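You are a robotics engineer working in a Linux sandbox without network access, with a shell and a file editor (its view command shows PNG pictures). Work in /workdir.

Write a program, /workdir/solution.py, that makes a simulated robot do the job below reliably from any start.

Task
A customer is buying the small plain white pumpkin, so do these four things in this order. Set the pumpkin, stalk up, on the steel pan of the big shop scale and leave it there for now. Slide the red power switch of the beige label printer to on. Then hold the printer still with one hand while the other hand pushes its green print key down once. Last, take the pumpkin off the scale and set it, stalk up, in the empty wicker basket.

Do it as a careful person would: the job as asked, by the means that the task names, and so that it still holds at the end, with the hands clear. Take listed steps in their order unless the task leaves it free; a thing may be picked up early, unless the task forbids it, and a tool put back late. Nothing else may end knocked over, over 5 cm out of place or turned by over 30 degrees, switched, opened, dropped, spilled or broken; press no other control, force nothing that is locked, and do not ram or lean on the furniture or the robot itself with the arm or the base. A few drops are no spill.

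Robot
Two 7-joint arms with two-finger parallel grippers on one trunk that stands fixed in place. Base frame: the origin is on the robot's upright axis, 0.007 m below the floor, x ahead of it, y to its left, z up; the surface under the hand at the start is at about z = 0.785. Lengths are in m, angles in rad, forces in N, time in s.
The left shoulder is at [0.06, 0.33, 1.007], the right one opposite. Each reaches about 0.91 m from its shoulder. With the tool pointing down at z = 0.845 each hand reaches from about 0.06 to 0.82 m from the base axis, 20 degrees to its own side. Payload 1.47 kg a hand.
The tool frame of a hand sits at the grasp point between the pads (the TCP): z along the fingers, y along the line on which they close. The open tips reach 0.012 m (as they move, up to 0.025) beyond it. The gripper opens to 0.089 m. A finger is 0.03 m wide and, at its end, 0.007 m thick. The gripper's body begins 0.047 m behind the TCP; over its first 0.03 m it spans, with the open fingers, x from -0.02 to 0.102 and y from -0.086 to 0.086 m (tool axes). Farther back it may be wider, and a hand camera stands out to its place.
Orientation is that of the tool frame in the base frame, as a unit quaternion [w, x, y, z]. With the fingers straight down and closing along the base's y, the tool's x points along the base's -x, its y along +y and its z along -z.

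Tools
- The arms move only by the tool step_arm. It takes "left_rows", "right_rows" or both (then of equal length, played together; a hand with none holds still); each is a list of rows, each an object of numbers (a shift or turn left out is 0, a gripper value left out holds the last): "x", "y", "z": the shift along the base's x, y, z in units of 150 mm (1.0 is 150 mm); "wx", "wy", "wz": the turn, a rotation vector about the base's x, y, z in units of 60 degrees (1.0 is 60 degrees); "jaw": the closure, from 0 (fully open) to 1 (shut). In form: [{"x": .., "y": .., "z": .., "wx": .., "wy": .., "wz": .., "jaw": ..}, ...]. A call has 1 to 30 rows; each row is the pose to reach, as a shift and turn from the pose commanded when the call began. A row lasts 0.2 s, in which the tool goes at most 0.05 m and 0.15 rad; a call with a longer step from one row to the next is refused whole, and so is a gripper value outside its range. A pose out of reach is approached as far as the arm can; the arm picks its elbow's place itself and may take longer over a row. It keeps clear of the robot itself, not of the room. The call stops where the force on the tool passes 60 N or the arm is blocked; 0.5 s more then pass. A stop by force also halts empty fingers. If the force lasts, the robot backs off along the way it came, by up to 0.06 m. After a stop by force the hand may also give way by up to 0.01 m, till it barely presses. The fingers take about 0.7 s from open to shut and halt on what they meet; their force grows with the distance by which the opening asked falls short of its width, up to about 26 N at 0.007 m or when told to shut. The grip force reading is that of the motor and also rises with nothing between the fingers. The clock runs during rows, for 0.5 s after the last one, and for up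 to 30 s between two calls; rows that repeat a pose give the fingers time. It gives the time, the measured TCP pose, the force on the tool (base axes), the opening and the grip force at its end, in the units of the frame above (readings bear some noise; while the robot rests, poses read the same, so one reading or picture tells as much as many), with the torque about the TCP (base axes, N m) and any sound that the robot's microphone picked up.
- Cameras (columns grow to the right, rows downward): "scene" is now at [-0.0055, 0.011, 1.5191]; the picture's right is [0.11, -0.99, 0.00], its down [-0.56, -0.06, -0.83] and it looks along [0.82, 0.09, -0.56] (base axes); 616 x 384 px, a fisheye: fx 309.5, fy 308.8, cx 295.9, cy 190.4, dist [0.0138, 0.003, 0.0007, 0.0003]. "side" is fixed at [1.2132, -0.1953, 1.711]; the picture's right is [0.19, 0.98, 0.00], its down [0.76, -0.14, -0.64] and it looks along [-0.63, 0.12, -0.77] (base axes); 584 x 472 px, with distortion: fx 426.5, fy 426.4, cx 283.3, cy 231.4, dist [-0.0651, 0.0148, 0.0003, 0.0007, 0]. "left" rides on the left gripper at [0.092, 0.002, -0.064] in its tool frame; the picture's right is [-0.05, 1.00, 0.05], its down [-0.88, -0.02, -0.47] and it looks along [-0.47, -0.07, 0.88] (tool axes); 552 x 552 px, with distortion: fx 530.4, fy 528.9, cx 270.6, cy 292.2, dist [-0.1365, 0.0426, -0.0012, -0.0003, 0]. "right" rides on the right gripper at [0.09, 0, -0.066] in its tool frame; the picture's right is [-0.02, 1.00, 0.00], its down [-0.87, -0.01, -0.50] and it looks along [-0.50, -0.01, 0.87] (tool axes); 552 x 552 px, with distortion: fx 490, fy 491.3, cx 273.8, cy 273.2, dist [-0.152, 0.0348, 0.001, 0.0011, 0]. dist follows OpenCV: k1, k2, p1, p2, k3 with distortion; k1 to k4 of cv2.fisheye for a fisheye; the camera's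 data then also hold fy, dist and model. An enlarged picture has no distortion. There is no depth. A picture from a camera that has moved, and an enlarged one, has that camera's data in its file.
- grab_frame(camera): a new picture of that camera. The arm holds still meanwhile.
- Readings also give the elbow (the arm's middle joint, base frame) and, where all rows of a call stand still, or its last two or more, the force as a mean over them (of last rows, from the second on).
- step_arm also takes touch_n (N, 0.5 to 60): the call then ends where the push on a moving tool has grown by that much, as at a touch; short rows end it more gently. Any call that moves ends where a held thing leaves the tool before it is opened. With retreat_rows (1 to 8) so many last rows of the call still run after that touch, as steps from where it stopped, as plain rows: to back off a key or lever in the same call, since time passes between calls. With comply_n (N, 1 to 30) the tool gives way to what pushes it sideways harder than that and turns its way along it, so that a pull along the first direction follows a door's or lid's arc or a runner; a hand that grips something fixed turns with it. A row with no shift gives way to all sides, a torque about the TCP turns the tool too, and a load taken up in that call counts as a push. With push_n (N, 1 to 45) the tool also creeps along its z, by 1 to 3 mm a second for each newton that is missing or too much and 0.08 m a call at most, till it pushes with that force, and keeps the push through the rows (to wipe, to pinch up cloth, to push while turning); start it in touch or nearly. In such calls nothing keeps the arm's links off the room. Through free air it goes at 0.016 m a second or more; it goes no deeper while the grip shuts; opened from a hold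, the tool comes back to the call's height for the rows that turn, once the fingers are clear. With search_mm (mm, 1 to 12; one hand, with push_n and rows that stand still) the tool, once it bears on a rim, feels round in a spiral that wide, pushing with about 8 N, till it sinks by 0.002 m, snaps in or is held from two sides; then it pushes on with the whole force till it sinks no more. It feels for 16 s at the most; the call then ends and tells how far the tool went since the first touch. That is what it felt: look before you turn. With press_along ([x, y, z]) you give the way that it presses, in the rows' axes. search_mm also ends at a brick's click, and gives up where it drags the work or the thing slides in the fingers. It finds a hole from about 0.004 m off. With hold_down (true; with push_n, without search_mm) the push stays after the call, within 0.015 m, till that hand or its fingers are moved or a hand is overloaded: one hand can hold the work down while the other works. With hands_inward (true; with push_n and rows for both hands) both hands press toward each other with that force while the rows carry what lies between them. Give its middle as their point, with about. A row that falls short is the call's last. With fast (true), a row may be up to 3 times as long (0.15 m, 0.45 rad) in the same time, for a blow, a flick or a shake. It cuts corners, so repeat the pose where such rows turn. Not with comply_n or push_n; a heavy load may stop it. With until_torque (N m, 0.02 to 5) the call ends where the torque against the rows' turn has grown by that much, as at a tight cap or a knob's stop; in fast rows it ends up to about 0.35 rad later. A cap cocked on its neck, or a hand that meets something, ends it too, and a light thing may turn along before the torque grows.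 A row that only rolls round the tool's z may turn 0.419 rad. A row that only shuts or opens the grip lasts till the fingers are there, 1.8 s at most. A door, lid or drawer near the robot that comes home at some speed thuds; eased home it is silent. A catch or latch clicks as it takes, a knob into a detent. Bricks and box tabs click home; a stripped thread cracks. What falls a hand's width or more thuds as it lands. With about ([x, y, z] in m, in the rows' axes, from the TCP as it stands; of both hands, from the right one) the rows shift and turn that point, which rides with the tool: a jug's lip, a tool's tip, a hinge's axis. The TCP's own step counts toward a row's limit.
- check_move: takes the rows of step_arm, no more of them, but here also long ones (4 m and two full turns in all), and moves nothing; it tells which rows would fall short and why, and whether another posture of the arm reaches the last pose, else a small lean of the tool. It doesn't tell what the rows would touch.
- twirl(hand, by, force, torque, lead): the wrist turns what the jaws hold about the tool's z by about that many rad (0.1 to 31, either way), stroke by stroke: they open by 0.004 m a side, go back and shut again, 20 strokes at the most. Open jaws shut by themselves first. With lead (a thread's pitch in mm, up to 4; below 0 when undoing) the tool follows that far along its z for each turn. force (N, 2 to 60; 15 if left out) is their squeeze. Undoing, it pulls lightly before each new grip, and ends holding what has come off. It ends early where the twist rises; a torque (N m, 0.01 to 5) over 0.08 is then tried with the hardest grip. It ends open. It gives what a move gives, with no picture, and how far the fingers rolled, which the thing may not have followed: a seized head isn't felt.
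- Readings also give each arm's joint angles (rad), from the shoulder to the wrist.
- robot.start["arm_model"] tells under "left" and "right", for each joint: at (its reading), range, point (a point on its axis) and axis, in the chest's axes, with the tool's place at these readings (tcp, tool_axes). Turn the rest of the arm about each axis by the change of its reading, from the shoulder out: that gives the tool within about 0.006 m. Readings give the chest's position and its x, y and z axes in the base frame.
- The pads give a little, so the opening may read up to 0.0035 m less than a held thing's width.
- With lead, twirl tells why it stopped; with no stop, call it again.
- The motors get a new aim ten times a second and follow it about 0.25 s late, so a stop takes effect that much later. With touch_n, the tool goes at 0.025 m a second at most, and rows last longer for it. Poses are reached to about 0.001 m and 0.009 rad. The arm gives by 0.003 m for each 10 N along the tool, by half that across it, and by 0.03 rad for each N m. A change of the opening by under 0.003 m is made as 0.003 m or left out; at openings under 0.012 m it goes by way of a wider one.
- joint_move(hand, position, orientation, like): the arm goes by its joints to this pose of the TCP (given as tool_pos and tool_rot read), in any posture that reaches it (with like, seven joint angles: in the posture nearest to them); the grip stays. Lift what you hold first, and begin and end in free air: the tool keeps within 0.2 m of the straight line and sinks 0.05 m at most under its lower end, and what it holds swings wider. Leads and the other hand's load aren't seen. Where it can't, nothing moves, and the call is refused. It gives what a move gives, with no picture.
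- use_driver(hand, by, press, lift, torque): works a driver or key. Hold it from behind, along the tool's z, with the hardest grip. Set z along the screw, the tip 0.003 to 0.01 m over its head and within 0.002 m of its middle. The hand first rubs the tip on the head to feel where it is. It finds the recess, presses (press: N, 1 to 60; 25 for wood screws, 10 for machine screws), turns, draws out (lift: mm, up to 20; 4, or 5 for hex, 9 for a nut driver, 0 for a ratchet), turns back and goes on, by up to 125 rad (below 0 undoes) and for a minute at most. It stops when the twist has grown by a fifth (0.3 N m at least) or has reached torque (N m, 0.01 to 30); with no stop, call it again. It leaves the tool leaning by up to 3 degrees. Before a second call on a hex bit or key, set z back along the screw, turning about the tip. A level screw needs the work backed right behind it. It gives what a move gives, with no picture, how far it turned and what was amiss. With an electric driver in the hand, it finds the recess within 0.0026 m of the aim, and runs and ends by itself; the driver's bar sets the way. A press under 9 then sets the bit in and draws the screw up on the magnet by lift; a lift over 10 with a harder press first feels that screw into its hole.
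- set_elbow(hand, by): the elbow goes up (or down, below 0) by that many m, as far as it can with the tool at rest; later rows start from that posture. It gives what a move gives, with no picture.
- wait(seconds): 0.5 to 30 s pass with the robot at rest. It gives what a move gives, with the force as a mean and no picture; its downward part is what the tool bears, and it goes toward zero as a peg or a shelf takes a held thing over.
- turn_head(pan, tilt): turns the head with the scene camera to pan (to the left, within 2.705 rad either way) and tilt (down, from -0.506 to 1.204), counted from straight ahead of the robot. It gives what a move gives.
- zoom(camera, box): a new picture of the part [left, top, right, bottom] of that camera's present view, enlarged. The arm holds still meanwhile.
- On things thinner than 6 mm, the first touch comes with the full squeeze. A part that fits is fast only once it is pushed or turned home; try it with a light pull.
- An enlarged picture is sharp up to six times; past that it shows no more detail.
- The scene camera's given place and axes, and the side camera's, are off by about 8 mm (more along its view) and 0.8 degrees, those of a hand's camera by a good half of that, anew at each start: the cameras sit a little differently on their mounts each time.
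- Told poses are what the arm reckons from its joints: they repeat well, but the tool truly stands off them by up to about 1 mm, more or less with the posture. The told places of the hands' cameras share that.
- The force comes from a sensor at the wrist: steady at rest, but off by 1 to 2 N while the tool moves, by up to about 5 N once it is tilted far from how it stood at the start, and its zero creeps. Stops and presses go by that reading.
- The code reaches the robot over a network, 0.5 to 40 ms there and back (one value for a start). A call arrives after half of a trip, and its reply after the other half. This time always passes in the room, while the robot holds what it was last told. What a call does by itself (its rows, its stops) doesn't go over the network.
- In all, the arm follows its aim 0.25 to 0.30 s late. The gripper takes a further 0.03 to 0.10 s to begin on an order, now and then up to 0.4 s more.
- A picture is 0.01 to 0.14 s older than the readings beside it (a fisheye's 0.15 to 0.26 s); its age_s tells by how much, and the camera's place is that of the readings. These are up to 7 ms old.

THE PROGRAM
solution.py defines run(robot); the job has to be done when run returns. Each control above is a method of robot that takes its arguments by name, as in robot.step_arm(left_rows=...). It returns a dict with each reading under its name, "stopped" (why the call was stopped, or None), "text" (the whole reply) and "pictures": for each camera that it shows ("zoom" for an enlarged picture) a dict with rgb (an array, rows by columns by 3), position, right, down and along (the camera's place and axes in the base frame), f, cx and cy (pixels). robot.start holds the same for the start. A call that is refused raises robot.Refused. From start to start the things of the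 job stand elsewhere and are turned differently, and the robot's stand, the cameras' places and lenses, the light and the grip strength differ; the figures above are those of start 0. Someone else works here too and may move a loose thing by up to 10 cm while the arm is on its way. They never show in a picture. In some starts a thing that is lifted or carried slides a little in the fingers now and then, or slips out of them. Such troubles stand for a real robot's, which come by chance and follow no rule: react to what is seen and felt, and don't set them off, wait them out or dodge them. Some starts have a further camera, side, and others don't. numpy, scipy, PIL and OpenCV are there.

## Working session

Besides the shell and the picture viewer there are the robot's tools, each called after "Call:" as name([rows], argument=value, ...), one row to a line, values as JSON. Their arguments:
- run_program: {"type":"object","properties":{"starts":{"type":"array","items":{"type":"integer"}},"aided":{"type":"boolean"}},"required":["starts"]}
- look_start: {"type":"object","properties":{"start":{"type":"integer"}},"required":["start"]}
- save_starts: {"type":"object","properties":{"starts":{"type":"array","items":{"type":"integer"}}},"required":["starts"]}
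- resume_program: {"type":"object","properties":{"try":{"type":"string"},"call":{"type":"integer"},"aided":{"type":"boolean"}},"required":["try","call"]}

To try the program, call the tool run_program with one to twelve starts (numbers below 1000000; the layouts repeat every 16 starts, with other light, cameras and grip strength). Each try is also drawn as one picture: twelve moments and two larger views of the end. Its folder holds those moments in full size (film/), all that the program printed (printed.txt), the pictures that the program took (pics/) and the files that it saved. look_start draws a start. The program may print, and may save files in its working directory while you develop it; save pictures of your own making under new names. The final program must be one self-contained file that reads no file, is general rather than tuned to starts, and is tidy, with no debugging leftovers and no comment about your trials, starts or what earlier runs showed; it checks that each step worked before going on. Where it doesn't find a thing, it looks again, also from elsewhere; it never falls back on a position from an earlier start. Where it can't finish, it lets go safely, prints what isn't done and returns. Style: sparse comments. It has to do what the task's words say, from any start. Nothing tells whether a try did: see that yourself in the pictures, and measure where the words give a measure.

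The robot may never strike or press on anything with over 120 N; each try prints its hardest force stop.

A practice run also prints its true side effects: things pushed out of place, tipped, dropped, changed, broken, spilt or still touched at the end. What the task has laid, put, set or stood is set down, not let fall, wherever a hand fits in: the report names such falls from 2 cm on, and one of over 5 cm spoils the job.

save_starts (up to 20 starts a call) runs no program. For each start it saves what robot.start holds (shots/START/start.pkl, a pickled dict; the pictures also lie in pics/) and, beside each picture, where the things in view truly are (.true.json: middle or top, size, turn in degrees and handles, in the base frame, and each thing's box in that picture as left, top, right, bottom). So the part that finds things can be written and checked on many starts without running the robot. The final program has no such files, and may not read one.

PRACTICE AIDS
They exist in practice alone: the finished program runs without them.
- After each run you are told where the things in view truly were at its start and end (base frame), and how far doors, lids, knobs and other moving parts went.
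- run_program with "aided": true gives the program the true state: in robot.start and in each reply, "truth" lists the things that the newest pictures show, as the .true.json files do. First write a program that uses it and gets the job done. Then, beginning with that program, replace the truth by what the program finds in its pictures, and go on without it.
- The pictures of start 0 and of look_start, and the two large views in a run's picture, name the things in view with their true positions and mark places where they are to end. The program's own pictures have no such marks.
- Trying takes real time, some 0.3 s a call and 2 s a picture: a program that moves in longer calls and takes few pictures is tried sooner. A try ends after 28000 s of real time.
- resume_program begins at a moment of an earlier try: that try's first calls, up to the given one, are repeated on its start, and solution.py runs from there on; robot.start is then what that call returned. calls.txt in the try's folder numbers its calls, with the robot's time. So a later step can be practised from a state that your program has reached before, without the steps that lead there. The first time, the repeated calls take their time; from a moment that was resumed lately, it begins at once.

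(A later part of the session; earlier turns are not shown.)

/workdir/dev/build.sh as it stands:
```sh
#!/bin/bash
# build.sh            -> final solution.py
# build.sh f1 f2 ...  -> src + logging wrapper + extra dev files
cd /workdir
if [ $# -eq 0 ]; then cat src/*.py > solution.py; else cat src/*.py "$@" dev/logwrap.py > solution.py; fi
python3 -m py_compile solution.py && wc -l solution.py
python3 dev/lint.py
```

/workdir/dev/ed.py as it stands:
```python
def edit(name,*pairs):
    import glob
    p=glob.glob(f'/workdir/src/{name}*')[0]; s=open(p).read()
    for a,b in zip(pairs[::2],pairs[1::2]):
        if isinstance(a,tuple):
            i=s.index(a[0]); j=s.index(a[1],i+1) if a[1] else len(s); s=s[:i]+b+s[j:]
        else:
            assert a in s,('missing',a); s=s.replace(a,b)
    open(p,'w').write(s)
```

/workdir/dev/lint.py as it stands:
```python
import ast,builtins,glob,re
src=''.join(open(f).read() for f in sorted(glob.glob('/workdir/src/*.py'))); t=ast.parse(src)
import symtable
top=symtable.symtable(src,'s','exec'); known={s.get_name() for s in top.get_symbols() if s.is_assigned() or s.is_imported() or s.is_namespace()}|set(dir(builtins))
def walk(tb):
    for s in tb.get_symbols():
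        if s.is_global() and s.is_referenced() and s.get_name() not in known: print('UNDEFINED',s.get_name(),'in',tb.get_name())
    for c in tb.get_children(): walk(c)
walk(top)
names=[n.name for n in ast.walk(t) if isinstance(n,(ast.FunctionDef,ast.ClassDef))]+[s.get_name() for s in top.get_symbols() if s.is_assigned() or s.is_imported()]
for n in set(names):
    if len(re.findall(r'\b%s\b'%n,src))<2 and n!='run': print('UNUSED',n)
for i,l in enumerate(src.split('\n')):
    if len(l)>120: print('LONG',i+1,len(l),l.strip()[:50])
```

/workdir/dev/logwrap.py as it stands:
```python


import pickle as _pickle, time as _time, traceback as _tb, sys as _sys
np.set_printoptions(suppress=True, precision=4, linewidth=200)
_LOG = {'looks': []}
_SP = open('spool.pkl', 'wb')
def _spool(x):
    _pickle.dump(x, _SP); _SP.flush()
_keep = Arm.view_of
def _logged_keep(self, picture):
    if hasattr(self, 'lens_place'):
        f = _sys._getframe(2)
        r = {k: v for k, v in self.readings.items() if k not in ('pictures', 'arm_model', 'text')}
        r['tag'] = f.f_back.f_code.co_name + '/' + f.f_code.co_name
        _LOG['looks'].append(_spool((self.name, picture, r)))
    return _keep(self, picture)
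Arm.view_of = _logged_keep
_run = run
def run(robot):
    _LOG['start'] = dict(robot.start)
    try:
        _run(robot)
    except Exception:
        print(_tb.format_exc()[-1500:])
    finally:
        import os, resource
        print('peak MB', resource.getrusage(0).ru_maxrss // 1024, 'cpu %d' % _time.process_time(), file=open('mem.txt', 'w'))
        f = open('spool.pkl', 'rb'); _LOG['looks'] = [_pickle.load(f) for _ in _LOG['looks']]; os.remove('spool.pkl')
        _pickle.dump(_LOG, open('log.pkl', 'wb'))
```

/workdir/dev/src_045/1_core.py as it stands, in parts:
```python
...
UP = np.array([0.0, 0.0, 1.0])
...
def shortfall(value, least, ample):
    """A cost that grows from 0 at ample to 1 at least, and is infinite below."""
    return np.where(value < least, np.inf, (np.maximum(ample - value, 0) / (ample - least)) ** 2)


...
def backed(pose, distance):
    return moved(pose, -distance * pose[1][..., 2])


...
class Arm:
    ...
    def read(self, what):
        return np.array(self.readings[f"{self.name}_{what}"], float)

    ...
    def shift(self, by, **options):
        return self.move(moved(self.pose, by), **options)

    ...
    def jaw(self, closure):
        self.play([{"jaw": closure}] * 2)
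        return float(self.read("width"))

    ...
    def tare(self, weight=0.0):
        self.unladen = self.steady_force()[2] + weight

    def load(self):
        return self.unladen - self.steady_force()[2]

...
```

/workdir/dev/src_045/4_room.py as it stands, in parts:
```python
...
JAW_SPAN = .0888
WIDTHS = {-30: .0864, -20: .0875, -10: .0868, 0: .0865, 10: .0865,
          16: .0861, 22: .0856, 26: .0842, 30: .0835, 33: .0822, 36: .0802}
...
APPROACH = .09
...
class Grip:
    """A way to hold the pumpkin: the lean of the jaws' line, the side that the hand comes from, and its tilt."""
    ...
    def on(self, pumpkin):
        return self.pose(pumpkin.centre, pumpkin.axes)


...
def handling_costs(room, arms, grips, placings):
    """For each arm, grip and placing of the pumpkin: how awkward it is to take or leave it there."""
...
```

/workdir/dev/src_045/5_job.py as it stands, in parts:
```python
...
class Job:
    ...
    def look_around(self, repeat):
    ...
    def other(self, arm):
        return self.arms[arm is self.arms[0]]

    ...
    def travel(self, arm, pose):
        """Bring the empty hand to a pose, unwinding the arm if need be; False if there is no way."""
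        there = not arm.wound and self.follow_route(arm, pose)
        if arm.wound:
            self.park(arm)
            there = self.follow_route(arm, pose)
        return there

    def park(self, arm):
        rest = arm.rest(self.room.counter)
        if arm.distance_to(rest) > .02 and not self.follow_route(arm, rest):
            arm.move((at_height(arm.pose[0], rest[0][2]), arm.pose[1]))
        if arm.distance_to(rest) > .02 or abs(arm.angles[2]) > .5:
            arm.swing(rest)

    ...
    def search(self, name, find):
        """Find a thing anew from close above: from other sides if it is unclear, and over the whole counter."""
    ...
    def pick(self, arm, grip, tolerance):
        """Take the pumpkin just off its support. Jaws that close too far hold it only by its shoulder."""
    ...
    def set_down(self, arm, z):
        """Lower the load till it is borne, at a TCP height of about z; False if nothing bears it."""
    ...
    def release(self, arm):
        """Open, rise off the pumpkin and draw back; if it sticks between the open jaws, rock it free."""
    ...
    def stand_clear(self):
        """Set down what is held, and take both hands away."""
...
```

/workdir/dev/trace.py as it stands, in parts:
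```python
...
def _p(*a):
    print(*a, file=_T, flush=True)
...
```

```bash
cd /workdir && sed -n "$(grep -n '^def shortfall' src/*.py | cut -d: -f2),+6p" $(grep -l '^def shortfall' src/*.py); cat dev/resume.py; cat dev/exp_grip.py | head -60; grep -n "" runs/047_start341305/calls.txt | sed -n '62,80p'; sed -n 18,36p runs/047_start341305/trace.txt | cut -c1-150
```

```text
def shortfall(value, least, ample):
    """A cost that grows from 0 at ample to 1 at least, and is infinite below."""
    return np.where(value < least, np.inf, (np.maximum(ample - value, 0) / (ample - least)) ** 2)


def moved(pose, by):
    return pose[0] + by, pose[1]


_init = Job.__init__
def _resumed(self, robot):
    if robot.start['clock'] > 0:
        robot.start.update(robot.wait(seconds=.5))
        robot.start['pictures'] = {n: robot.grab_frame(camera=n)['pictures'][n] for n in ('left', 'right')}
    _init(self, robot)
Job.__init__ = _resumed


def run(robot):
    job = Job(robot); job.look_around()
    s = job.things['pumpkin'].size
    leans = (32, 29, 26, 22) if s > 1.045 else (26, 22, 16, 10)
    for lean, (side, tilt) in itertools.product(leans, ((1, 16), (-1, 0), (-1, 16), (1, 0), (1, 36), (-1, 36))):
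        pumpkin, _ = job.search('pumpkin', job.pumpkin_in)
        g = Grip(pumpkin.size, lean, side, tilt)
        c = handling_costs(job.room, job.arms, [g], [pumpkin])[:, 0, 0]
        if c.min() > 1.5: continue
        arm = job.arms[np.argmin(c)]
        job.park(job.other(arm))
        if not job.travel(arm, backed(g.on(pumpkin), APPROACH)): continue
        ok = job.pick(arm, g)
        if ok:
            w0, p0, f0 = arm.read('width'), arm.pose, arm.read('force')
            arm.shift(.012 * UP, step=.004); w1 = arm.read('width')
            arm.play([{'z': z / .15} for z in (.04, 0, .04, 0, .04, 0, 0)]); w2 = arm.read('width')
            if w2 > .05: job.set_down(arm, p0[0][2])
            arm.jaw(0); arm.move(backed(arm.pose, .006), step=.003); f = arm.read('force'); arm.move(backed(arm.pose, .08), step=.01)
            _p('RESULT', lean, side, tilt, arm.name, w0, w1, w2, f0, f)
    job.stand_clear()
62:62 75.2 s wait
63:63 75.2 s grab_frame
64:64 77.7 s joint_move
65:65 92.1 s step_arm
66:66 92.8 s step_arm
67:67 93.9 s wait
68:68 93.9 s grab_frame
69:69 100.4 s step_arm
70:70 101.2 s step_arm
71:71 106.5 s step_arm
72:72 109.0 s step_arm
73:73 110.1 s step_arm
74:74 111.5 s step_arm
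75:75 116.5 s step_arm
76:76 119.0 s step_arm
77:77 119.7 s step_arm
78:78 124.9 s step_arm
79:79 127.4 s step_arm
80:80 128.7 s step_arm
  49.0 l look_around 6  p [0.3432 0.1197 1.3845] F [ 1.2 -0.8  1.3] w 0.0888 oF [0. 0. 1.] j3 -0.1  
SURVEY counter 0.8062 scale [ 0.8292 -0.0227] -4 1.030 0.36; basket [0.3667 0.5316] -2 1.051 0.41; printer [0.2839 0.1337] -58 1.061 1.70; pumpkin [ 0
  92.1 r <genexpr><follow_route 22  p [ 0.3721 -0.1672  0.9763] F [ 0.  -0.1  0.3] w 0.0888 oF [-1.  0.  1.] j3 0.6  
  92.8 r <genexpr><follow_route 1  p [ 0.3728 -0.1687  0.9763] F [-0.1 -0.2  0.3] w 0.0888 oF [-0.  0.  1.] j3 0.6  
SEE pumpkin [ 0.4095 -0.1403  0.8062] t0 yaw -167 size 1.058 fit 0.97
 100.4 r <genexpr><follow_route 22  p [ 0.3198 -0.6806  1.2266] F [-0.4 -0.1  0.4] w 0.0888 oF [-1.  0.  0.] j3 -0.0  
 101.2 r <genexpr><follow_route 1  p [ 0.3202 -0.6794  1.2264] F [ 0.  -0.5  0.5] w 0.0888 oF [-1.  0.  0.] j3 -0.0  
 106.5 l <genexpr><follow_route 22  p [0.3467 0.1113 1.0155] F [-0.3 -0.1  0.8] w 0.0888 oF [-0.  0.  0.] j3 0.9  
 109.0 l <genexpr><follow_route 10  p [ 0.3589 -0.1452  0.9699] F [-0.3 -0.3  2. ] w 0.0888 oF [-0. -0.  0.] j3 1.7  
 110.1 l <genexpr><follow_route 3  p [ 0.3588 -0.1457  0.9195] F [-0.4 -0.6  1.9] w 0.0888 oF [-0. -0.  0.] j3 1.8  
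 111.5 l <genexpr><follow_route 3  p [ 0.358  -0.1458  0.9693] F [-0.3 -0.4  1.6] w 0.0888 oF [-0. -0.  0.] j3 1.7  
 116.5 l <genexpr><follow_route 22  p [0.3318 0.422  1.1307] F [-0.4 -0.1  0.6] w 0.0888 oF [-0. -0.  0.] j3 0.2  
 119.0 l <genexpr><follow_route 10  p [0.3215 0.6798 1.2267] F [ 0.1 -0.1  1. ] w 0.0888 oF [-0. -0.  0.] j3 -0.0  
 119.7 l <genexpr><follow_route 1  p [0.3192 0.6803 1.2247] F [-0.5  0.   0.5] w 0.0888 oF [-0.  0.  0.] j3 -0.0  
 124.9 l <genexpr><follow_route 22  p [0.3463 0.1115 1.015 ] F [-0.4  0.   0.9] w 0.0888 oF [-0. -0.  0.] j3 0.9  
 127.4 l <genexpr><follow_route 10  p [ 0.3593 -0.1456  0.9697] F [-0.4 -0.4  1.7] w 0.0888 oF [-0. -0.  0.] j3 1.7  
 128.7 l <genexpr><follow_route 3  p [ 0.3579 -0.1458  0.9195] F [-0.5 -0.7  2. ] w 0.0888 oF [-0. -0.  0.] j3 1.8  
PLAN left lean 33 tilt 32 grasp [ 0.4073 -0.1405  0.844 ] side -1 to [0.7885 0.017  0.9527] endtilt 32 top 0.999
 129.7 l jaw<bring_pumpkin 2  p [ 0.3577 -0.1458  0.9194] F [-0.6 -0.7  2. ] w 0.0888 oF [-0. -0.  0.] j3 1.8  
```

```bash
cd /workdir/dev && python3 - <<'E'
from ed import edit
edit('5', "            if arm.load() > .9:\n", "            if arm.load() > 1.4:\n")
E
cd /workdir && cat > dev/exp_grip2.py <<'E'


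def run(robot):
    job = Job(robot); job.look_around(0)
    WIDTHS.update({28: .0838, 31: .0831, 32: .0826})
    for tilt, lean in itertools.product((0, 10, 27), (33, 32, 31, 30, 28)):
        pumpkin, _ = job.search('pumpkin', job.pumpkin_in)
        gs = [Grip(pumpkin, lean, side, tilt) for side in (1, -1)]
        c = handling_costs(job.room, job.arms, gs, [pumpkin])[:, :, 0]
        c[1] += 1
        a, k = np.unravel_index(np.argmin(c), c.shape)
        if c.min() > 8: continue
        arm, g = job.arms[a], gs[k]
        job.park(job.other(arm))
        if not job.travel(arm, backed(g.on(pumpkin), APPROACH)): continue
        arm.jaw(0); arm.tare()
        ok = job.pick(arm, g, .02)
        if ok:
            w0, p0 = arm.read('width'), arm.pose
            arm.shift(.003 * UP, step=.004); w1 = arm.read('width')
            job.set_down(arm, g.on(pumpkin)[0][2])
            t = arm.readings['clock']
            job.release(arm)
            _p('RESULT', lean, 'tilt', tilt, arm.name, w0, w1, 'release s', round(arm.readings['clock'] - t))
        else:
            _p('RESULT', lean, 'tilt', tilt, arm.name, 'failed', job.jammed)
    job.stand_clear()
E
grep -n "def _p" dev/trace.py; dev/build.sh dev/trace.py dev/exp_grip2.py
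```

```text
5:def _p(*a):
18:def _play(self, r, rows, **k):
22:def _plan(self, r, *a):
47:def _pick(self, r, arm, g, tol):
1706 solution.py
```

Call:
run_program(starts=[341305,557385,268169])

```text
start 341305: the program ran to its end; ended at 581 s after 368 calls; force stops 0; side effects: none; picture: runs/048_start341305/film.png
truly, at the start (base frame, m): white pumpkin middle [0.408, -0.143, 0.84], turned -166.0 degrees; shop scale pan top [0.834, -0.017, 0.918], turned -93.0 degrees; power switch of the label printer middle [0.269, 0.068, 0.896], slid to 0.0 (shut 0.0, open 0.017); label printer middle [0.284, 0.133, 0.846], turned 32.0 degrees; print key middle [0.336, 0.11, 0.895], slid to -0.0 (shut 0.0, open 0.004); basket top [0.37, 0.529, 0.815], turned -93.0 degrees; lid of the label printer middle [0.255, 0.18, 0.891], turned to -0.0 degrees (shut 0.0, open 105.0)
truly, at the end (base frame, m): white pumpkin middle [0.422, -0.14, 0.84], turned -170.0 degrees; shop scale pan top [0.834, -0.017, 0.918], turned -93.0 degrees; power switch of the label printer middle [0.269, 0.068, 0.896], slid to 0.0 (shut 0.0, open 0.017); label printer middle [0.284, 0.133, 0.846], turned 32.0 degrees; print key middle [0.336, 0.11, 0.895], slid to -0.0 (shut 0.0, open 0.004); basket top [0.37, 0.529, 0.815], turned -93.0 degrees; wicker basket middle [0.37, 0.529, 0.87], turned -93.0 degrees
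truly, parts that move: power switch of the label printer slides from 0 (shut) to 17 (open) mm: 0 at the start, 0 to 0 on the way, 0 at the end; print key slides from 0 (shut) to 4 (open) mm: -0 at the start, -0 to -0 on the way, -0 at the end; lid of the label printer turns from 0 (shut) to 105 (open) degrees: -0 at the start, -0 to -0 on the way, -0 at the end; shop scale tare button slides from 0 (shut) to 2 (open) mm: -0 at the start, -0 to -0 on the way, -0 at the end

start 557385: the program ran to its end; ended at 644 s after 402 calls; force stops 0; side effects: none; picture: runs/048_start557385/film.png
truly, at the start (base frame, m): white pumpkin middle [0.408, -0.143, 0.84], turned -166.0 degrees; shop scale pan top [0.834, -0.017, 0.918], turned -93.0 degrees; power switch of the label printer middle [0.269, 0.068, 0.896], slid to 0.0 (shut 0.0, open 0.017); label printer middle [0.284, 0.133, 0.846], turned 32.0 degrees; print key middle [0.336, 0.11, 0.895], slid to -0.0 (shut 0.0, open 0.004); basket top [0.37, 0.529, 0.815], turned -93.0 degrees; lid of the label printer middle [0.255, 0.18, 0.891], turned to -0.0 degrees (shut 0.0, open 105.0); shop scale tare button middle [0.658, -0.071, 0.875], slid to -0.0 (shut 0.0, open 0.002); order card middle [0.551, 0.135, 0.807], turned -104.0 degrees; wicker basket middle [0.37, 0.529, 0.87], turned -93.0 degrees; rubber stamp middle [0.544, 0.42, 0.848], turned -61.0 degrees
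truly, at the end (base frame, m): white pumpkin middle [0.417, -0.148, 0.84], turned -168.0 degrees; shop scale pan top [0.834, -0.017, 0.918], turned -93.0 degrees; power switch of the label printer middle [0.269, 0.068, 0.896], slid to 0.0 (shut 0.0, open 0.017); label printer middle [0.284, 0.133, 0.846], turned 32.0 degrees; print key middle [0.336, 0.11, 0.895], slid to -0.0 (shut 0.0, open 0.004); basket top [0.37, 0.529, 0.815], turned -93.0 degrees; wicker basket middle [0.37, 0.529, 0.87], turned -93.0 degrees
truly, parts that move: power switch of the label printer slides from 0 (shut) to 17 (open) mm: 0 at the start, 0 to 0 on the way, 0 at the end; print key slides from 0 (shut) to 4 (open) mm: -0 at the start, -0 to -0 on the way, -0 at the end; lid of the label printer turns from 0 (shut) to 105 (open) degrees: -0 at the start, -0 to -0 on the way, -0 at the end; shop scale tare button slides from 0 (shut) to 2 (open) mm: -0 at the start, -0 to -0 on the way, -0 at the end

start 268169: the program ran to its end; ended at 655 s after 402 calls; force stops 0; side effects: none; picture: runs/048_start268169/film.png
truly, at the start (base frame, m): white pumpkin middle [0.408, -0.143, 0.84], turned -166.0 degrees; shop scale pan top [0.834, -0.017, 0.918], turned -93.0 degrees; power switch of the label printer middle [0.269, 0.068, 0.896], slid to 0.0 (shut 0.0, open 0.017); label printer middle [0.284, 0.133, 0.846], turned 32.0 degrees; print key middle [0.336, 0.11, 0.895], slid to -0.0 (shut 0.0, open 0.004); basket top [0.37, 0.529, 0.815], turned -93.0 degrees; lid of the label printer middle [0.255, 0.18, 0.891], turned to -0.0 degrees (shut 0.0, open 105.0)
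truly, at the end (base frame, m): white pumpkin middle [0.406, -0.145, 0.84], turned -167.0 degrees; shop scale pan top [0.834, -0.017, 0.918], turned -93.0 degrees; power switch of the label printer middle [0.269, 0.068, 0.896], slid to 0.0 (shut 0.0, open 0.017); label printer middle [0.284, 0.133, 0.846], turned 32.0 degrees; print key middle [0.336, 0.11, 0.895], slid to -0.0 (shut 0.0, open 0.004); basket top [0.37, 0.529, 0.815], turned -93.0 degrees; wicker basket middle [0.37, 0.529, 0.87], turned -93.0 degrees
truly, parts that move: power switch of the label printer slides from 0 (shut) to 17 (open) mm: 0 at the start, 0 to 0 on the way, 0 at the end; print key slides from 0 (shut) to 4 (open) mm: -0 at the start, -0 to -0 on the way, -0 at the end; lid of the label printer turns from 0 (shut) to 105 (open) degrees: -0 at the start, -0 to -0 on the way, -0 at the end; shop scale tare button slides from 0 (shut) to 2 (open) mm: -0 at the start, -0 to -0 on the way, -0 at the end
```

```bash
cd /workdir && for s in 341305 557385 268169; do echo $s; grep "RESULT" runs/048_start$s/trace.txt; grep "SEE" runs/048_start$s/trace.txt | sed 's/.*size//' | cut -c1-6 | tr '\n' ' '; echo; done
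```

```text
341305
RESULT 33 tilt 0 right 0.0812 0.0812 release s 9
RESULT 32 tilt 0 right 0.0805 0.0805 release s 9
RESULT 31 tilt 0 right 0.0817 0.0817 release s 9
RESULT 30 tilt 0 right 0.0881 0.0881 release s 9
RESULT 28 tilt 0 right 0.0881 0.0881 release s 9
RESULT 33 tilt 10 right 0.0812 0.0812 release s 9
RESULT 32 tilt 10 right 0.0812 0.0812 release s 9
RESULT 31 tilt 10 right 0.0807 0.0807 release s 9
RESULT 30 tilt 10 right 0.0881 0.0881 release s 12
RESULT 28 tilt 10 right 0.0881 0.0881 release s 9
 1.058  1.057  1.058  1.057  1.057  1.058  1.058  1.057  1.057  1.056  1.056  1.057  1.056  1.057  1.057 
557385
RESULT 33 tilt 0 right 0.0848 0.0848 release s 9
RESULT 32 tilt 0 right 0.0844 0.0844 release s 9
RESULT 31 tilt 0 right 0.0876 0.0876 release s 9
RESULT 30 tilt 0 right 0.0876 0.0876 release s 9
RESULT 28 tilt 0 right 0.0876 0.0876 release s 9
RESULT 33 tilt 10 right 0.0848 0.0848 release s 9
RESULT 32 tilt 10 right 0.0848 0.0848 release s 9
RESULT 31 tilt 10 right 0.0844 0.0844 release s 9
RESULT 30 tilt 10 right 0.088 0.088 release s 12
RESULT 28 tilt 10 right 0.088 0.088 release s 9
RESULT 28 tilt 27 right 0.088 0.088 release s 12
 1.056  1.056  1.057  1.057  1.056  1.055  1.056  1.057  1.056  1.057  1.057  1.056  1.057  1.057  1.056 
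268169
RESULT 33 tilt 0 right 0.0865 0.0865 release s 9
RESULT 32 tilt 0 right 0.0871 0.0871 release s 9
RESULT 31 tilt 0 right 0.0871 0.0871 release s 9
RESULT 30 tilt 0 right 0.088 0.088 release s 9
RESULT 28 tilt 0 right 0.0876 0.0876 release s 9
RESULT 33 tilt 10 right 0.0856 0.0856 release s 12
RESULT 32 tilt 10 right 0.0871 0.0871 release s 9
RESULT 31 tilt 10 right 0.0876 0.0876 release s 9
RESULT 30 tilt 10 right 0.088 0.088 release s 9
RESULT 28 tilt 10 right 0.088 0.088 release s 9
RESULT 28 tilt 27 right 0.0871 0.0871 release s 12
 1.059  1.059  1.058  1.059  1.059  1.058  1.058  1.057  1.058  1.058  1.059  1.059  1.058  1.058  1.058 
```

```bash
cd /workdir/dev && python3 - <<'E'
from ed import edit
edit('4', """        self.cost = (8 * shortfall(JAW_SPAN - self.width, -.0002, .0025) + (slope / 25) ** 2
                     + (max(slope - 27, 0) / 3) ** 2 * (1""", """        self.cost = (10 * shortfall(JAW_SPAN - self.width, -.0006, .0025) + (slope / 25) ** 2
                     + (max(slope - 27, 0) / 3) ** 3 * (1""")
edit('5', "grip.cost += 2 * sum(grip.lean <= lean + 4 + 10 * (lean < 10) for lean in self.jammed)",
          "grip.cost += 3 * sum(WIDTHS[grip.lean] > WIDTHS[lean] - .0006 for lean in self.jammed)")
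E
cd /workdir; dev/build.sh dev/trace.py; diff -r src dev/src_045
```

```text
1679 solution.py
diff -r src/4_room.py dev/src_045/4_room.py
141,142c141,142
<         self.cost = (10 * shortfall(JAW_SPAN - self.width, -.0006, .0025) + (slope / 25) ** 2
<                      + (max(slope - 27, 0) / 3) ** 3 * (1 + abs(tilt) / 36) + .6 * ((tilt - 8) / 20) ** 2)
---
>         self.cost = (8 * shortfall(JAW_SPAN - self.width, -.0002, .0025) + (slope / 25) ** 2
>                      + (max(slope - 27, 0) / 3) ** 2 * (1 + abs(tilt) / 36) + .6 * ((tilt - 8) / 20) ** 2)
diff -r src/5_job.py dev/src_045/5_job.py
186c186
<             grip.cost += 3 * sum(WIDTHS[grip.lean] > WIDTHS[lean] - .0006 for lean in self.jammed)
---
>             grip.cost += 2 * sum(grip.lean <= lean + 4 + 10 * (lean < 10) for lean in self.jammed)
295c295
<             if arm.load() > 1.4:
---
>             if arm.load() > .9:
```

Call:
run_program(starts=[341305,10022,512009,733017,148825,376558,381678,452944,305655,155327])

```text
start 341305: the program ran to its end; ended at 754 s after 448 calls; force stops 0; side effects: none; picture: runs/049_start341305/film.png
truly, at the start (base frame, m): white pumpkin middle [0.408, -0.143, 0.84], turned -166.0 degrees; shop scale pan top [0.834, -0.017, 0.918], turned -93.0 degrees; power switch of the label printer middle [0.269, 0.068, 0.896], slid to 0.0 (shut 0.0, open 0.017); label printer middle [0.284, 0.133, 0.846], turned 32.0 degrees; print key middle [0.336, 0.11, 0.895], slid to -0.0 (shut 0.0, open 0.004); basket top [0.37, 0.529, 0.815], turned -93.0 degrees; lid of the label printer middle [0.255, 0.18, 0.891], turned to -0.0 degrees (shut 0.0, open 105.0)
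truly, at the end (base frame, m): white pumpkin middle [0.336, 0.502, 0.848], turned 106.0 degrees; shop scale pan top [0.834, -0.017, 0.918], turned -93.0 degrees; power switch of the label printer middle [0.283, 0.077, 0.896], slid to 0.0169 (shut 0.0, open 0.017); label printer middle [0.284, 0.133, 0.846], turned 32.0 degrees; print key middle [0.336, 0.11, 0.895], slid to -0.0 (shut 0.0, open 0.004); basket top [0.37, 0.529, 0.815], turned -93.0 degrees; wicker basket middle [0.37, 0.529, 0.87], turned -93.0 degrees
truly, parts that move: power switch of the label printer slides from 0 (shut) to 17 (open) mm: 0 at the start, 0 to 16.9 on the way, 16.9 at the end; print key slides from 0 (shut) to 4 (open) mm: -0 at the start, -0 to 4.2 on the way, -0 at the end; lid of the label printer turns from 0 (shut) to 105 (open) degrees: -0 at the start, -0 to -0 on the way, -0 at the end; shop scale tare button slides from 0 (shut) to 2 (open) mm: -0 at the start, -0 to -0 on the way, -0 at the end; lid of the ink pad turns from 0 (shut) to 180 (open) degrees: 180 at the start, 180 to 180 on the way, 180 at the end
Done.

start 10022: the program ran to its end; ended at 454 s after 286 calls; force stops 0; side effects: none; picture: runs/049_start10022/film.png
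truly, at the start (base frame, m): white pumpkin middle [0.275, -0.325, 0.815], turned -92.0 degrees; shop scale pan top [0.87, -0.114, 0.891], turned -96.0 degrees; power switch of the label printer middle [0.401, 0.128, 0.869], slid to 0.0 (shut 0.0, open 0.016); label printer middle [0.426, 0.068, 0.821], turned -112.0 degrees; print key middle [0.373, 0.057, 0.868], slid to -0.0 (shut 0.0, open 0.004); basket top [0.417, 0.455, 0.791], turned -92.0 degrees; lid of the label printer middle [0.476, 0.049, 0.865], turned to -0.0 degrees (shut 0.0, open 105.0)
truly, at the end (base frame, m): white pumpkin middle [0.438, 0.389, 0.823], turned -155.0 degrees; shop scale pan top [0.87, -0.114, 0.891], turned -96.0 degrees; power switch of the label printer middle [0.394, 0.111, 0.869], slid to 0.0164 (shut 0.0, open 0.016); label printer middle [0.425, 0.067, 0.821], turned -111.0 degrees; print key middle [0.372, 0.054, 0.868], slid to -0.0 (shut 0.0, open 0.004); basket top [0.417, 0.455, 0.791], turned -92.0 degrees; wicker basket middle [0.417, 0.455, 0.845], turned -92.0 degrees
truly, parts that move: power switch of the label printer slides from 0 (shut) to 16 (open) mm: 0 at the start, 0 to 16.4 on the way, 16.4 at the end; print key slides from 0 (shut) to 4 (open) mm: -0 at the start, -0 to 4.1 on the way, -0 at the end; lid of the label printer turns from 0 (shut) to 105 (open) degrees: -0 at the start, -0 to -0 on the way, -0 at the end; shop scale tare button slides from 0 (shut) to 2 (open) mm: -0 at the start, -0 to -0 on the way, -0 at the end; lid of the ink pad turns from 0 (shut) to 180 (open) degrees: 180 at the start, 180 to 180 on the way, 180 at the end
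Done.

start 512009: the program ran to its end; ended at 537 s after 310 calls; force stops 0; side effects: none; picture: runs/049_start512009/film.png
truly, at the start (base frame, m): white pumpkin middle [0.41, -0.144, 0.84], turned -167.0 degrees; shop scale pan top [0.834, -0.017, 0.918], turned -93.0 degrees; power switch of the label printer middle [0.269, 0.068, 0.896], slid to 0.0 (shut 0.0, open 0.017); label printer middle [0.284, 0.133, 0.846], turned 32.0 degrees; print key middle [0.336, 0.11, 0.895], slid to -0.0 (shut 0.0, open 0.004); basket top [0.37, 0.529, 0.815], turned -93.0 degrees; lid of the label printer middle [0.255, 0.18, 0.891], turned to -0.0 degrees (shut 0.0, open 105.0); shop scale tare button middle [0.658, -0.071, 0.875], slid to -0.0 (shut 0.0, open 0.002)
truly, at the end (base frame, m): white pumpkin middle [0.363, 0.532, 0.848], turned 117.0 degrees; shop scale pan top [0.834, -0.017, 0.918], turned -93.0 degrees; power switch of the label printer middle [0.287, 0.079, 0.896], slid to 0.0169 (shut 0.0, open 0.017); label printer middle [0.287, 0.135, 0.846], turned 33.0 degrees; print key middle [0.339, 0.113, 0.895], slid to -0.0 (shut 0.0, open 0.004); basket top [0.37, 0.529, 0.815], turned -93.0 degrees; wicker basket middle [0.37, 0.529, 0.87], turned -93.0 degrees
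truly, parts that move: power switch of the label printer slides from 0 (shut) to 17 (open) mm: 0 at the start, 0 to 16.9 on the way, 16.9 at the end; print key slides from 0 (shut) to 4 (open) mm: -0 at the start, -0 to 4.2 on the way, -0 at the end; lid of the label printer turns from 0 (shut) to 105 (open) degrees: -0 at the start, -0 to -0 on the way, -0 at the end; shop scale tare button slides from 0 (shut) to 2 (open) mm: -0 at the start, -0 to -0 on the way, -0 at the end; lid of the ink pad turns from 0 (shut) to 180 (open) degrees: 180 at the start, 180 to 180 on the way, 180 at the end
Done.

start 733017: the program ran to its end; ended at 504 s after 309 calls; force stops 0; side effects: none; picture: runs/049_start733017/film.png
truly, at the start (base frame, m): white pumpkin middle [0.408, -0.143, 0.84], turned -166.0 degrees; shop scale pan top [0.834, -0.017, 0.918], turned -93.0 degrees; power switch of the label printer middle [0.269, 0.068, 0.896], slid to 0.0 (shut 0.0, open 0.017); label printer middle [0.284, 0.133, 0.846], turned 32.0 degrees; print key middle [0.336, 0.11, 0.895], slid to -0.0 (shut 0.0, open 0.004); basket top [0.37, 0.529, 0.815], turned -93.0 degrees; lid of the label printer middle [0.255, 0.18, 0.891], turned to -0.0 degrees (shut 0.0, open 105.0); shop scale tare button middle [0.658, -0.071, 0.875], slid to -0.0 (shut 0.0, open 0.002); order card middle [0.551, 0.135, 0.807], turned -104.0 degrees
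truly, at the end (base frame, m): white pumpkin middle [0.339, 0.501, 0.848], turned 105.0 degrees; shop scale pan top [0.834, -0.017, 0.918], turned -93.0 degrees; power switch of the label printer middle [0.289, 0.078, 0.896], slid to 0.0169 (shut 0.0, open 0.017); label printer middle [0.289, 0.134, 0.846], turned 33.0 degrees; print key middle [0.341, 0.112, 0.895], slid to -0.0 (shut 0.0, open 0.004); wicker basket middle [0.37, 0.529, 0.87], turned -93.0 degrees
truly, parts that move: power switch of the label printer slides from 0 (shut) to 17 (open) mm: 0 at the start, 0 to 16.9 on the way, 16.9 at the end; print key slides from 0 (shut) to 4 (open) mm: -0 at the start, -0 to 4.2 on the way, -0 at the end; lid of the label printer turns from 0 (shut) to 105 (open) degrees: -0 at the start, -0 to -0 on the way, -0 at the end; shop scale tare button slides from 0 (shut) to 2 (open) mm: -0 at the start, -0 to -0 on the way, -0 at the end; lid of the ink pad turns from 0 (shut) to 180 (open) degrees: 180 at the start, 180 to 180 on the way, 180 at the end
Done.

start 148825: the program ran to its end; ended at 484 s after 297 calls; force stops 0; side effects: none; picture: runs/049_start148825/film.png
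truly, at the start (base frame, m): white pumpkin middle [0.408, -0.143, 0.84], turned -166.0 degrees; shop scale pan top [0.834, -0.017, 0.918], turned -93.0 degrees; power switch of the label printer middle [0.269, 0.068, 0.896], slid to 0.0 (shut 0.0, open 0.017); label printer middle [0.284, 0.133, 0.846], turned 32.0 degrees; print key middle [0.336, 0.11, 0.895], slid to -0.0 (shut 0.0, open 0.004); basket top [0.37, 0.529, 0.815], turned -93.0 degrees; lid of the label printer middle [0.255, 0.18, 0.891], turned to -0.0 degrees (shut 0.0, open 105.0)
truly, at the end (base frame, m): white pumpkin middle [0.339, 0.534, 0.848], turned 115.0 degrees; shop scale pan top [0.834, -0.017, 0.918], turned -93.0 degrees; power switch of the label printer middle [0.286, 0.078, 0.896], slid to 0.0169 (shut 0.0, open 0.017); label printer middle [0.287, 0.134, 0.846], turned 33.0 degrees; print key middle [0.339, 0.112, 0.895], slid to -0.0 (shut 0.0, open 0.004); basket top [0.37, 0.529, 0.815], turned -93.0 degrees; wicker basket middle [0.37, 0.529, 0.87], turned -93.0 degrees
truly, parts that move: power switch of the label printer slides from 0 (shut) to 17 (open) mm: 0 at the start, 0 to 16.9 on the way, 16.9 at the end; print key slides from 0 (shut) to 4 (open) mm: -0 at the start, -0 to 4.2 on the way, -0 at the end; lid of the label printer turns from 0 (shut) to 105 (open) degrees: -0 at the start, -0 to -0 on the way, -0 at the end; shop scale tare button slides from 0 (shut) to 2 (open) mm: -0 at the start, -0 to -0 on the way, -0 at the end; lid of the ink pad turns from 0 (shut) to 180 (open) degrees: 180 at the start, 180 to 180 on the way, 180 at the end
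Done.

start 376558: the program ran to its end; ended at 704 s after 400 calls; force stops 0; side effects: none; picture: runs/049_start376558/film.png
truly, at the start (base frame, m): white pumpkin middle [0.507, -0.325, 0.822], turned 84.0 degrees; shop scale pan top [0.797, -0.26, 0.898], turned -95.0 degrees; power switch of the label printer middle [0.339, -0.156, 0.876], slid to 0.0 (shut 0.0, open 0.017); label printer middle [0.275, -0.143, 0.828], turned 123.0 degrees; print key middle [0.296, -0.092, 0.875], slid to -0.0 (shut 0.0, open 0.004); basket top [0.359, 0.291, 0.797], turned -95.0 degrees; flask cup middle [0.514, -0.513, 1.029], turned 91.0 degrees; vacuum flask middle [0.514, -0.513, 0.92], turned 91.0 degrees; onion squash middle [0.316, -0.505, 0.857], turned -107.0 degrees; lid of the label printer middle [0.229, -0.173, 0.872], turned to -0.0 degrees (shut 0.0, open 105.0); shop scale tare button middle [0.623, -0.308, 0.856], slid to -0.0 (shut 0.0, open 0.002); ink pad middle [0.54, 0.038, 0.796], turned -59.0 degrees; order card middle [0.524, -0.102, 0.789], turned -106.0 degrees; rubber stamp middle [0.53, 0.172, 0.83], turned -52.0 degrees; striped squash middle [0.64, -0.548, 0.829], turned -94.0 degrees; price ticket middle [0.653, -0.43, 0.789], turned -15.0 degrees
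truly, at the end (base frame, m): white pumpkin middle [0.334, 0.297, 0.83], turned -30.0 degrees; shop scale pan top [0.797, -0.26, 0.898], turned -95.0 degrees; power switch of the label printer middle [0.329, -0.14, 0.876], slid to 0.0166 (shut 0.0, open 0.017); label printer middle [0.274, -0.141, 0.828], turned 124.0 degrees; print key middle [0.295, -0.089, 0.875], slid to -0.0 (shut 0.0, open 0.004); basket top [0.367, 0.292, 0.797], turned -95.0 degrees; flask cup middle [0.514, -0.513, 1.029], turned 91.0 degrees; vacuum flask middle [0.514, -0.513, 0.92], turned 91.0 degrees; onion squash middle [0.316, -0.505, 0.857], turned -107.0 degrees
truly, parts that move: power switch of the label printer slides from 0 (shut) to 17 (open) mm: 0 at the start, 0 to 16.6 on the way, 16.6 at the end; print key slides from 0 (shut) to 4 (open) mm: -0 at the start, -0 to 4.1 on the way, -0 at the end; lid of the label printer turns from 0 (shut) to 105 (open) degrees: -0 at the start, -0 to -0 on the way, -0 at the end; shop scale tare button slides from 0 (shut) to 2 (open) mm: -0 at the start, -0 to -0 on the way, -0 at the end; lid of the ink pad turns from 0 (shut) to 180 (open) degrees: 180 at the start, 180 to 180 on the way, 180 at the end
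Done.

start 381678: the program ran to its end; ended at 466 s after 278 calls; force stops 0; side effects: none; picture: runs/049_start381678/film.png
truly, at the start (base frame, m): white pumpkin middle [0.507, -0.325, 0.822], turned 84.0 degrees; shop scale pan top [0.797, -0.26, 0.898], turned -95.0 degrees; power switch of the label printer middle [0.339, -0.156, 0.876], slid to 0.0 (shut 0.0, open 0.017); label printer middle [0.275, -0.143, 0.828], turned 123.0 degrees; print key middle [0.296, -0.092, 0.875], slid to -0.0 (shut 0.0, open 0.004); basket top [0.359, 0.291, 0.797], turned -95.0 degrees; lid of the label printer middle [0.229, -0.173, 0.872], turned to -0.0 degrees (shut 0.0, open 105.0); flask cup middle [0.514, -0.513, 1.029], turned 91.0 degrees; onion squash middle [0.316, -0.505, 0.857], turned -107.0 degrees; wicker basket middle [0.359, 0.291, 0.851], turned -95.0 degrees; vacuum flask middle [0.514, -0.513, 0.92], turned 91.0 degrees; rubber stamp middle [0.53, 0.172, 0.83], turned -52.0 degrees; ink pad middle [0.54, 0.038, 0.796], turned -59.0 degrees; shop scale tare button middle [0.623, -0.308, 0.856], slid to -0.0 (shut 0.0, open 0.002)
truly, at the end (base frame, m): white pumpkin middle [0.383, 0.283, 0.83], turned -141.0 degrees; shop scale pan top [0.797, -0.26, 0.898], turned -95.0 degrees; power switch of the label printer middle [0.329, -0.14, 0.876], slid to 0.0166 (shut 0.0, open 0.017); label printer middle [0.274, -0.141, 0.828], turned 124.0 degrees; print key middle [0.294, -0.089, 0.875], slid to -0.0 (shut 0.0, open 0.004); basket top [0.359, 0.291, 0.797], turned -95.0 degrees; flask cup middle [0.514, -0.513, 1.029], turned 91.0 degrees; vacuum flask middle [0.514, -0.513, 0.92], turned 91.0 degrees; onion squash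 middle [0.316, -0.505, 0.857], turned -107.0 degrees
truly, parts that move: power switch of the label printer slides from 0 (shut) to 17 (open) mm: 0 at the start, 0 to 16.6 on the way, 16.6 at the end; print key slides from 0 (shut) to 4 (open) mm: -0 at the start, -0 to 4.1 on the way, -0 at the end; lid of the label printer turns from 0 (shut) to 105 (open) degrees: -0 at the start, -0 to -0 on the way, -0 at the end; shop scale tare button slides from 0 (shut) to 2 (open) mm: -0 at the start, -0 to -0 on the way, -0 at the end; lid of the ink pad turns from 0 (shut) to 180 (open) degrees: 180 at the start, 180 to 180 on the way, 180 at the end
Done.

start 452944: the program ran to its end; ended at 425 s after 264 calls; force stops 0; side effects: none; picture: runs/049_start452944/film.png
truly, at the start (base frame, m): white pumpkin middle [0.413, -0.329, 0.818], turned -29.0 degrees; shop scale pan top [0.831, -0.178, 0.893], turned -90.0 degrees; power switch of the label printer middle [0.428, -0.141, 0.872], slid to 0.0 (shut 0.0, open 0.016); label printer middle [0.38, -0.098, 0.824], turned 93.0 degrees; print key middle [0.423, -0.065, 0.871], slid to -0.0 (shut 0.0, open 0.004); basket top [0.335, 0.287, 0.794], turned 90.0 degrees; lid of the label printer middle [0.326, -0.101, 0.867], turned to -0.0 degrees (shut 0.0, open 105.0); ink pad middle [0.574, 0.108, 0.793], turned -132.0 degrees; rubber stamp middle [0.563, 0.227, 0.825], turned -35.0 degrees; order card middle [0.548, -0.047, 0.786], turned -101.0 degrees; lid of the ink pad middle [0.629, 0.059, 0.787], turned to 180.0 degrees (shut 0.0, open 180.0); wicker basket middle [0.335, 0.287, 0.847], turned 90.0 degrees
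truly, at the end (base frame, m): white pumpkin middle [0.311, 0.291, 0.826], turned -29.0 degrees; shop scale pan top [0.831, -0.178, 0.893], turned -90.0 degrees; power switch of the label printer middle [0.427, -0.121, 0.872], slid to 0.0164 (shut 0.0, open 0.016); label printer middle [0.38, -0.095, 0.824], turned 94.0 degrees; print key middle [0.423, -0.061, 0.871], slid to -0.0 (shut 0.0, open 0.004); basket top [0.335, 0.287, 0.794], turned 90.0 degrees; acorn squash middle [0.396, -0.552, 0.837], turned -54.0 degrees; lid middle [0.605, 0.661, 0.894], turned -90.0 degrees
truly, parts that move: power switch of the label printer slides from 0 (shut) to 16 (open) mm: 0 at the start, 0 to 16.4 on the way, 16.4 at the end; print key slides from 0 (shut) to 4 (open) mm: -0 at the start, -0 to 4.1 on the way, -0 at the end; lid of the label printer turns from 0 (shut) to 105 (open) degrees: -0 at the start, -0 to -0 on the way, -0 at the end; lid of the ink pad turns from 0 (shut) to 180 (open) degrees: 180 at the start, 180 to 180 on the way, 180 at the end; shop scale tare button slides from 0 (shut) to 2 (open) mm: -0 at the start, -0 to -0 on the way, -0 at the end
Done.

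start 305655: the program ran to its end; ended at 439 s after 268 calls; force stops 0; side effects: none; picture: runs/049_start305655/film.png
truly, at the start (base frame, m): white pumpkin middle [0.395, -0.332, 0.812], turned -131.0 degrees; shop scale pan top [0.827, 0.018, 0.887], turned -90.0 degrees; power switch of the label printer middle [0.298, -0.034, 0.866], slid to 0.0 (shut 0.0, open 0.016); label printer middle [0.322, -0.094, 0.818], turned -113.0 degrees; print key middle [0.268, -0.104, 0.865], slid to -0.0 (shut 0.0, open 0.004); basket top [0.332, 0.392, 0.788], turned -87.0 degrees; lid of the label printer middle [0.371, -0.115, 0.861], turned to -0.0 degrees (shut 0.0, open 105.0); flask cup middle [0.515, -0.466, 1.017], turned 174.0 degrees; order card middle [0.545, 0.15, 0.78], turned -101.0 degrees; shop scale tare button middle [0.66, -0.044, 0.845], slid to -0.0 (shut 0.0, open 0.002); wicker basket middle [0.332, 0.392, 0.841], turned -87.0 degrees
truly, at the end (base frame, m): white pumpkin middle [0.304, 0.394, 0.82], turned -27.0 degrees; shop scale pan top [0.827, 0.018, 0.887], turned -90.0 degrees; power switch of the label printer middle [0.291, -0.049, 0.866], slid to 0.0164 (shut 0.0, open 0.016); label printer middle [0.322, -0.094, 0.818], turned -113.0 degrees; print key middle [0.268, -0.104, 0.865], slid to -0.0 (shut 0.0, open 0.004); basket top [0.332, 0.392, 0.788], turned -87.0 degrees; flask cup middle [0.515, -0.466, 1.017], turned 174.0 degrees; lid middle [0.287, -0.527, 0.888], turned -80.0 degrees; seed tub middle [0.287, -0.527, 0.834], turned -80.0 degrees; vacuum flask middle [0.515, -0.466, 0.909], turned 174.0 degrees
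truly, parts that move: power switch of the label printer slides from 0 (shut) to 16 (open) mm: 0 at the start, 0 to 16.4 on the way, 16.4 at the end; print key slides from 0 (shut) to 4 (open) mm: -0 at the start, -0 to 4.1 on the way, -0 at the end; lid of the label printer turns from 0 (shut) to 105 (open) degrees: -0 at the start, -0 to -0 on the way, -0 at the end; shop scale tare button slides from 0 (shut) to 2 (open) mm: -0 at the start, -0 to -0 on the way, -0 at the end; lid of the ink pad turns from 0 (shut) to 180 (open) degrees: 180 at the start, 180 to 180 on the way, 180 at the end
Done.

start 155327: the program ran to its end; ended at 454 s after 279 calls; force stops 0; side effects: none; picture: runs/049_start155327/film.png
truly, at the start (base frame, m): white pumpkin middle [0.349, -0.254, 0.824], turned 23.0 degrees; shop scale pan top [0.819, -0.215, 0.9], turned -92.0 degrees; power switch of the label printer middle [0.439, 0.026, 0.878], slid to 0.0 (shut 0.0, open 0.017); label printer middle [0.401, -0.027, 0.83], turned -171.0 degrees; print key middle [0.363, 0.014, 0.877], slid to -0.0 (shut 0.0, open 0.004); basket top [0.355, 0.313, 0.799], turned -92.0 degrees; wicker basket middle [0.355, 0.313, 0.853], turned -92.0 degrees; lid of the label printer middle [0.409, -0.08, 0.874], turned to -0.0 degrees (shut 0.0, open 105.0); rubber stamp middle [0.528, 0.209, 0.832], turned -60.0 degrees; ink pad middle [0.595, 0.122, 0.798], turned -142.0 degrees; order card middle [0.539, -0.071, 0.792], turned -103.0 degrees; sponge middle [0.63, 0.295, 0.808]; lid of the ink pad middle [0.641, 0.063, 0.793], turned to 180.0 degrees (shut 0.0, open 180.0)
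truly, at the end (base frame, m): white pumpkin middle [0.377, 0.309, 0.832], turned -141.0 degrees; shop scale pan top [0.819, -0.215, 0.9], turned -92.0 degrees; power switch of the label printer middle [0.422, 0.024, 0.878], slid to 0.0166 (shut 0.0, open 0.017); label printer middle [0.4, -0.027, 0.83], turned -170.0 degrees; print key middle [0.362, 0.014, 0.877], slid to -0.0 (shut 0.0, open 0.004); basket top [0.355, 0.313, 0.799], turned -92.0 degrees; flask cup middle [0.556, -0.56, 1.031], turned -104.0 degrees; vacuum flask middle [0.556, -0.56, 0.922], turned -104.0 degrees; lid middle [0.59, 0.653, 0.901], turned -94.0 degrees
truly, parts that move: power switch of the label printer slides from 0 (shut) to 17 (open) mm: 0 at the start, 0 to 16.6 on the way, 16.6 at the end; print key slides from 0 (shut) to 4 (open) mm: -0 at the start, -0 to 4.1 on the way, -0 at the end; lid of the label printer turns from 0 (shut) to 105 (open) degrees: -0 at the start, -0 to -0 on the way, -0 at the end; lid of the ink pad turns from 0 (shut) to 180 (open) degrees: 180 at the start, 180 to 180 on the way, 180 at the end; shop scale tare button slides from 0 (shut) to 2 (open) mm: -0 at the start, -0 to -0 on the way, -0 at the end
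Done.
```

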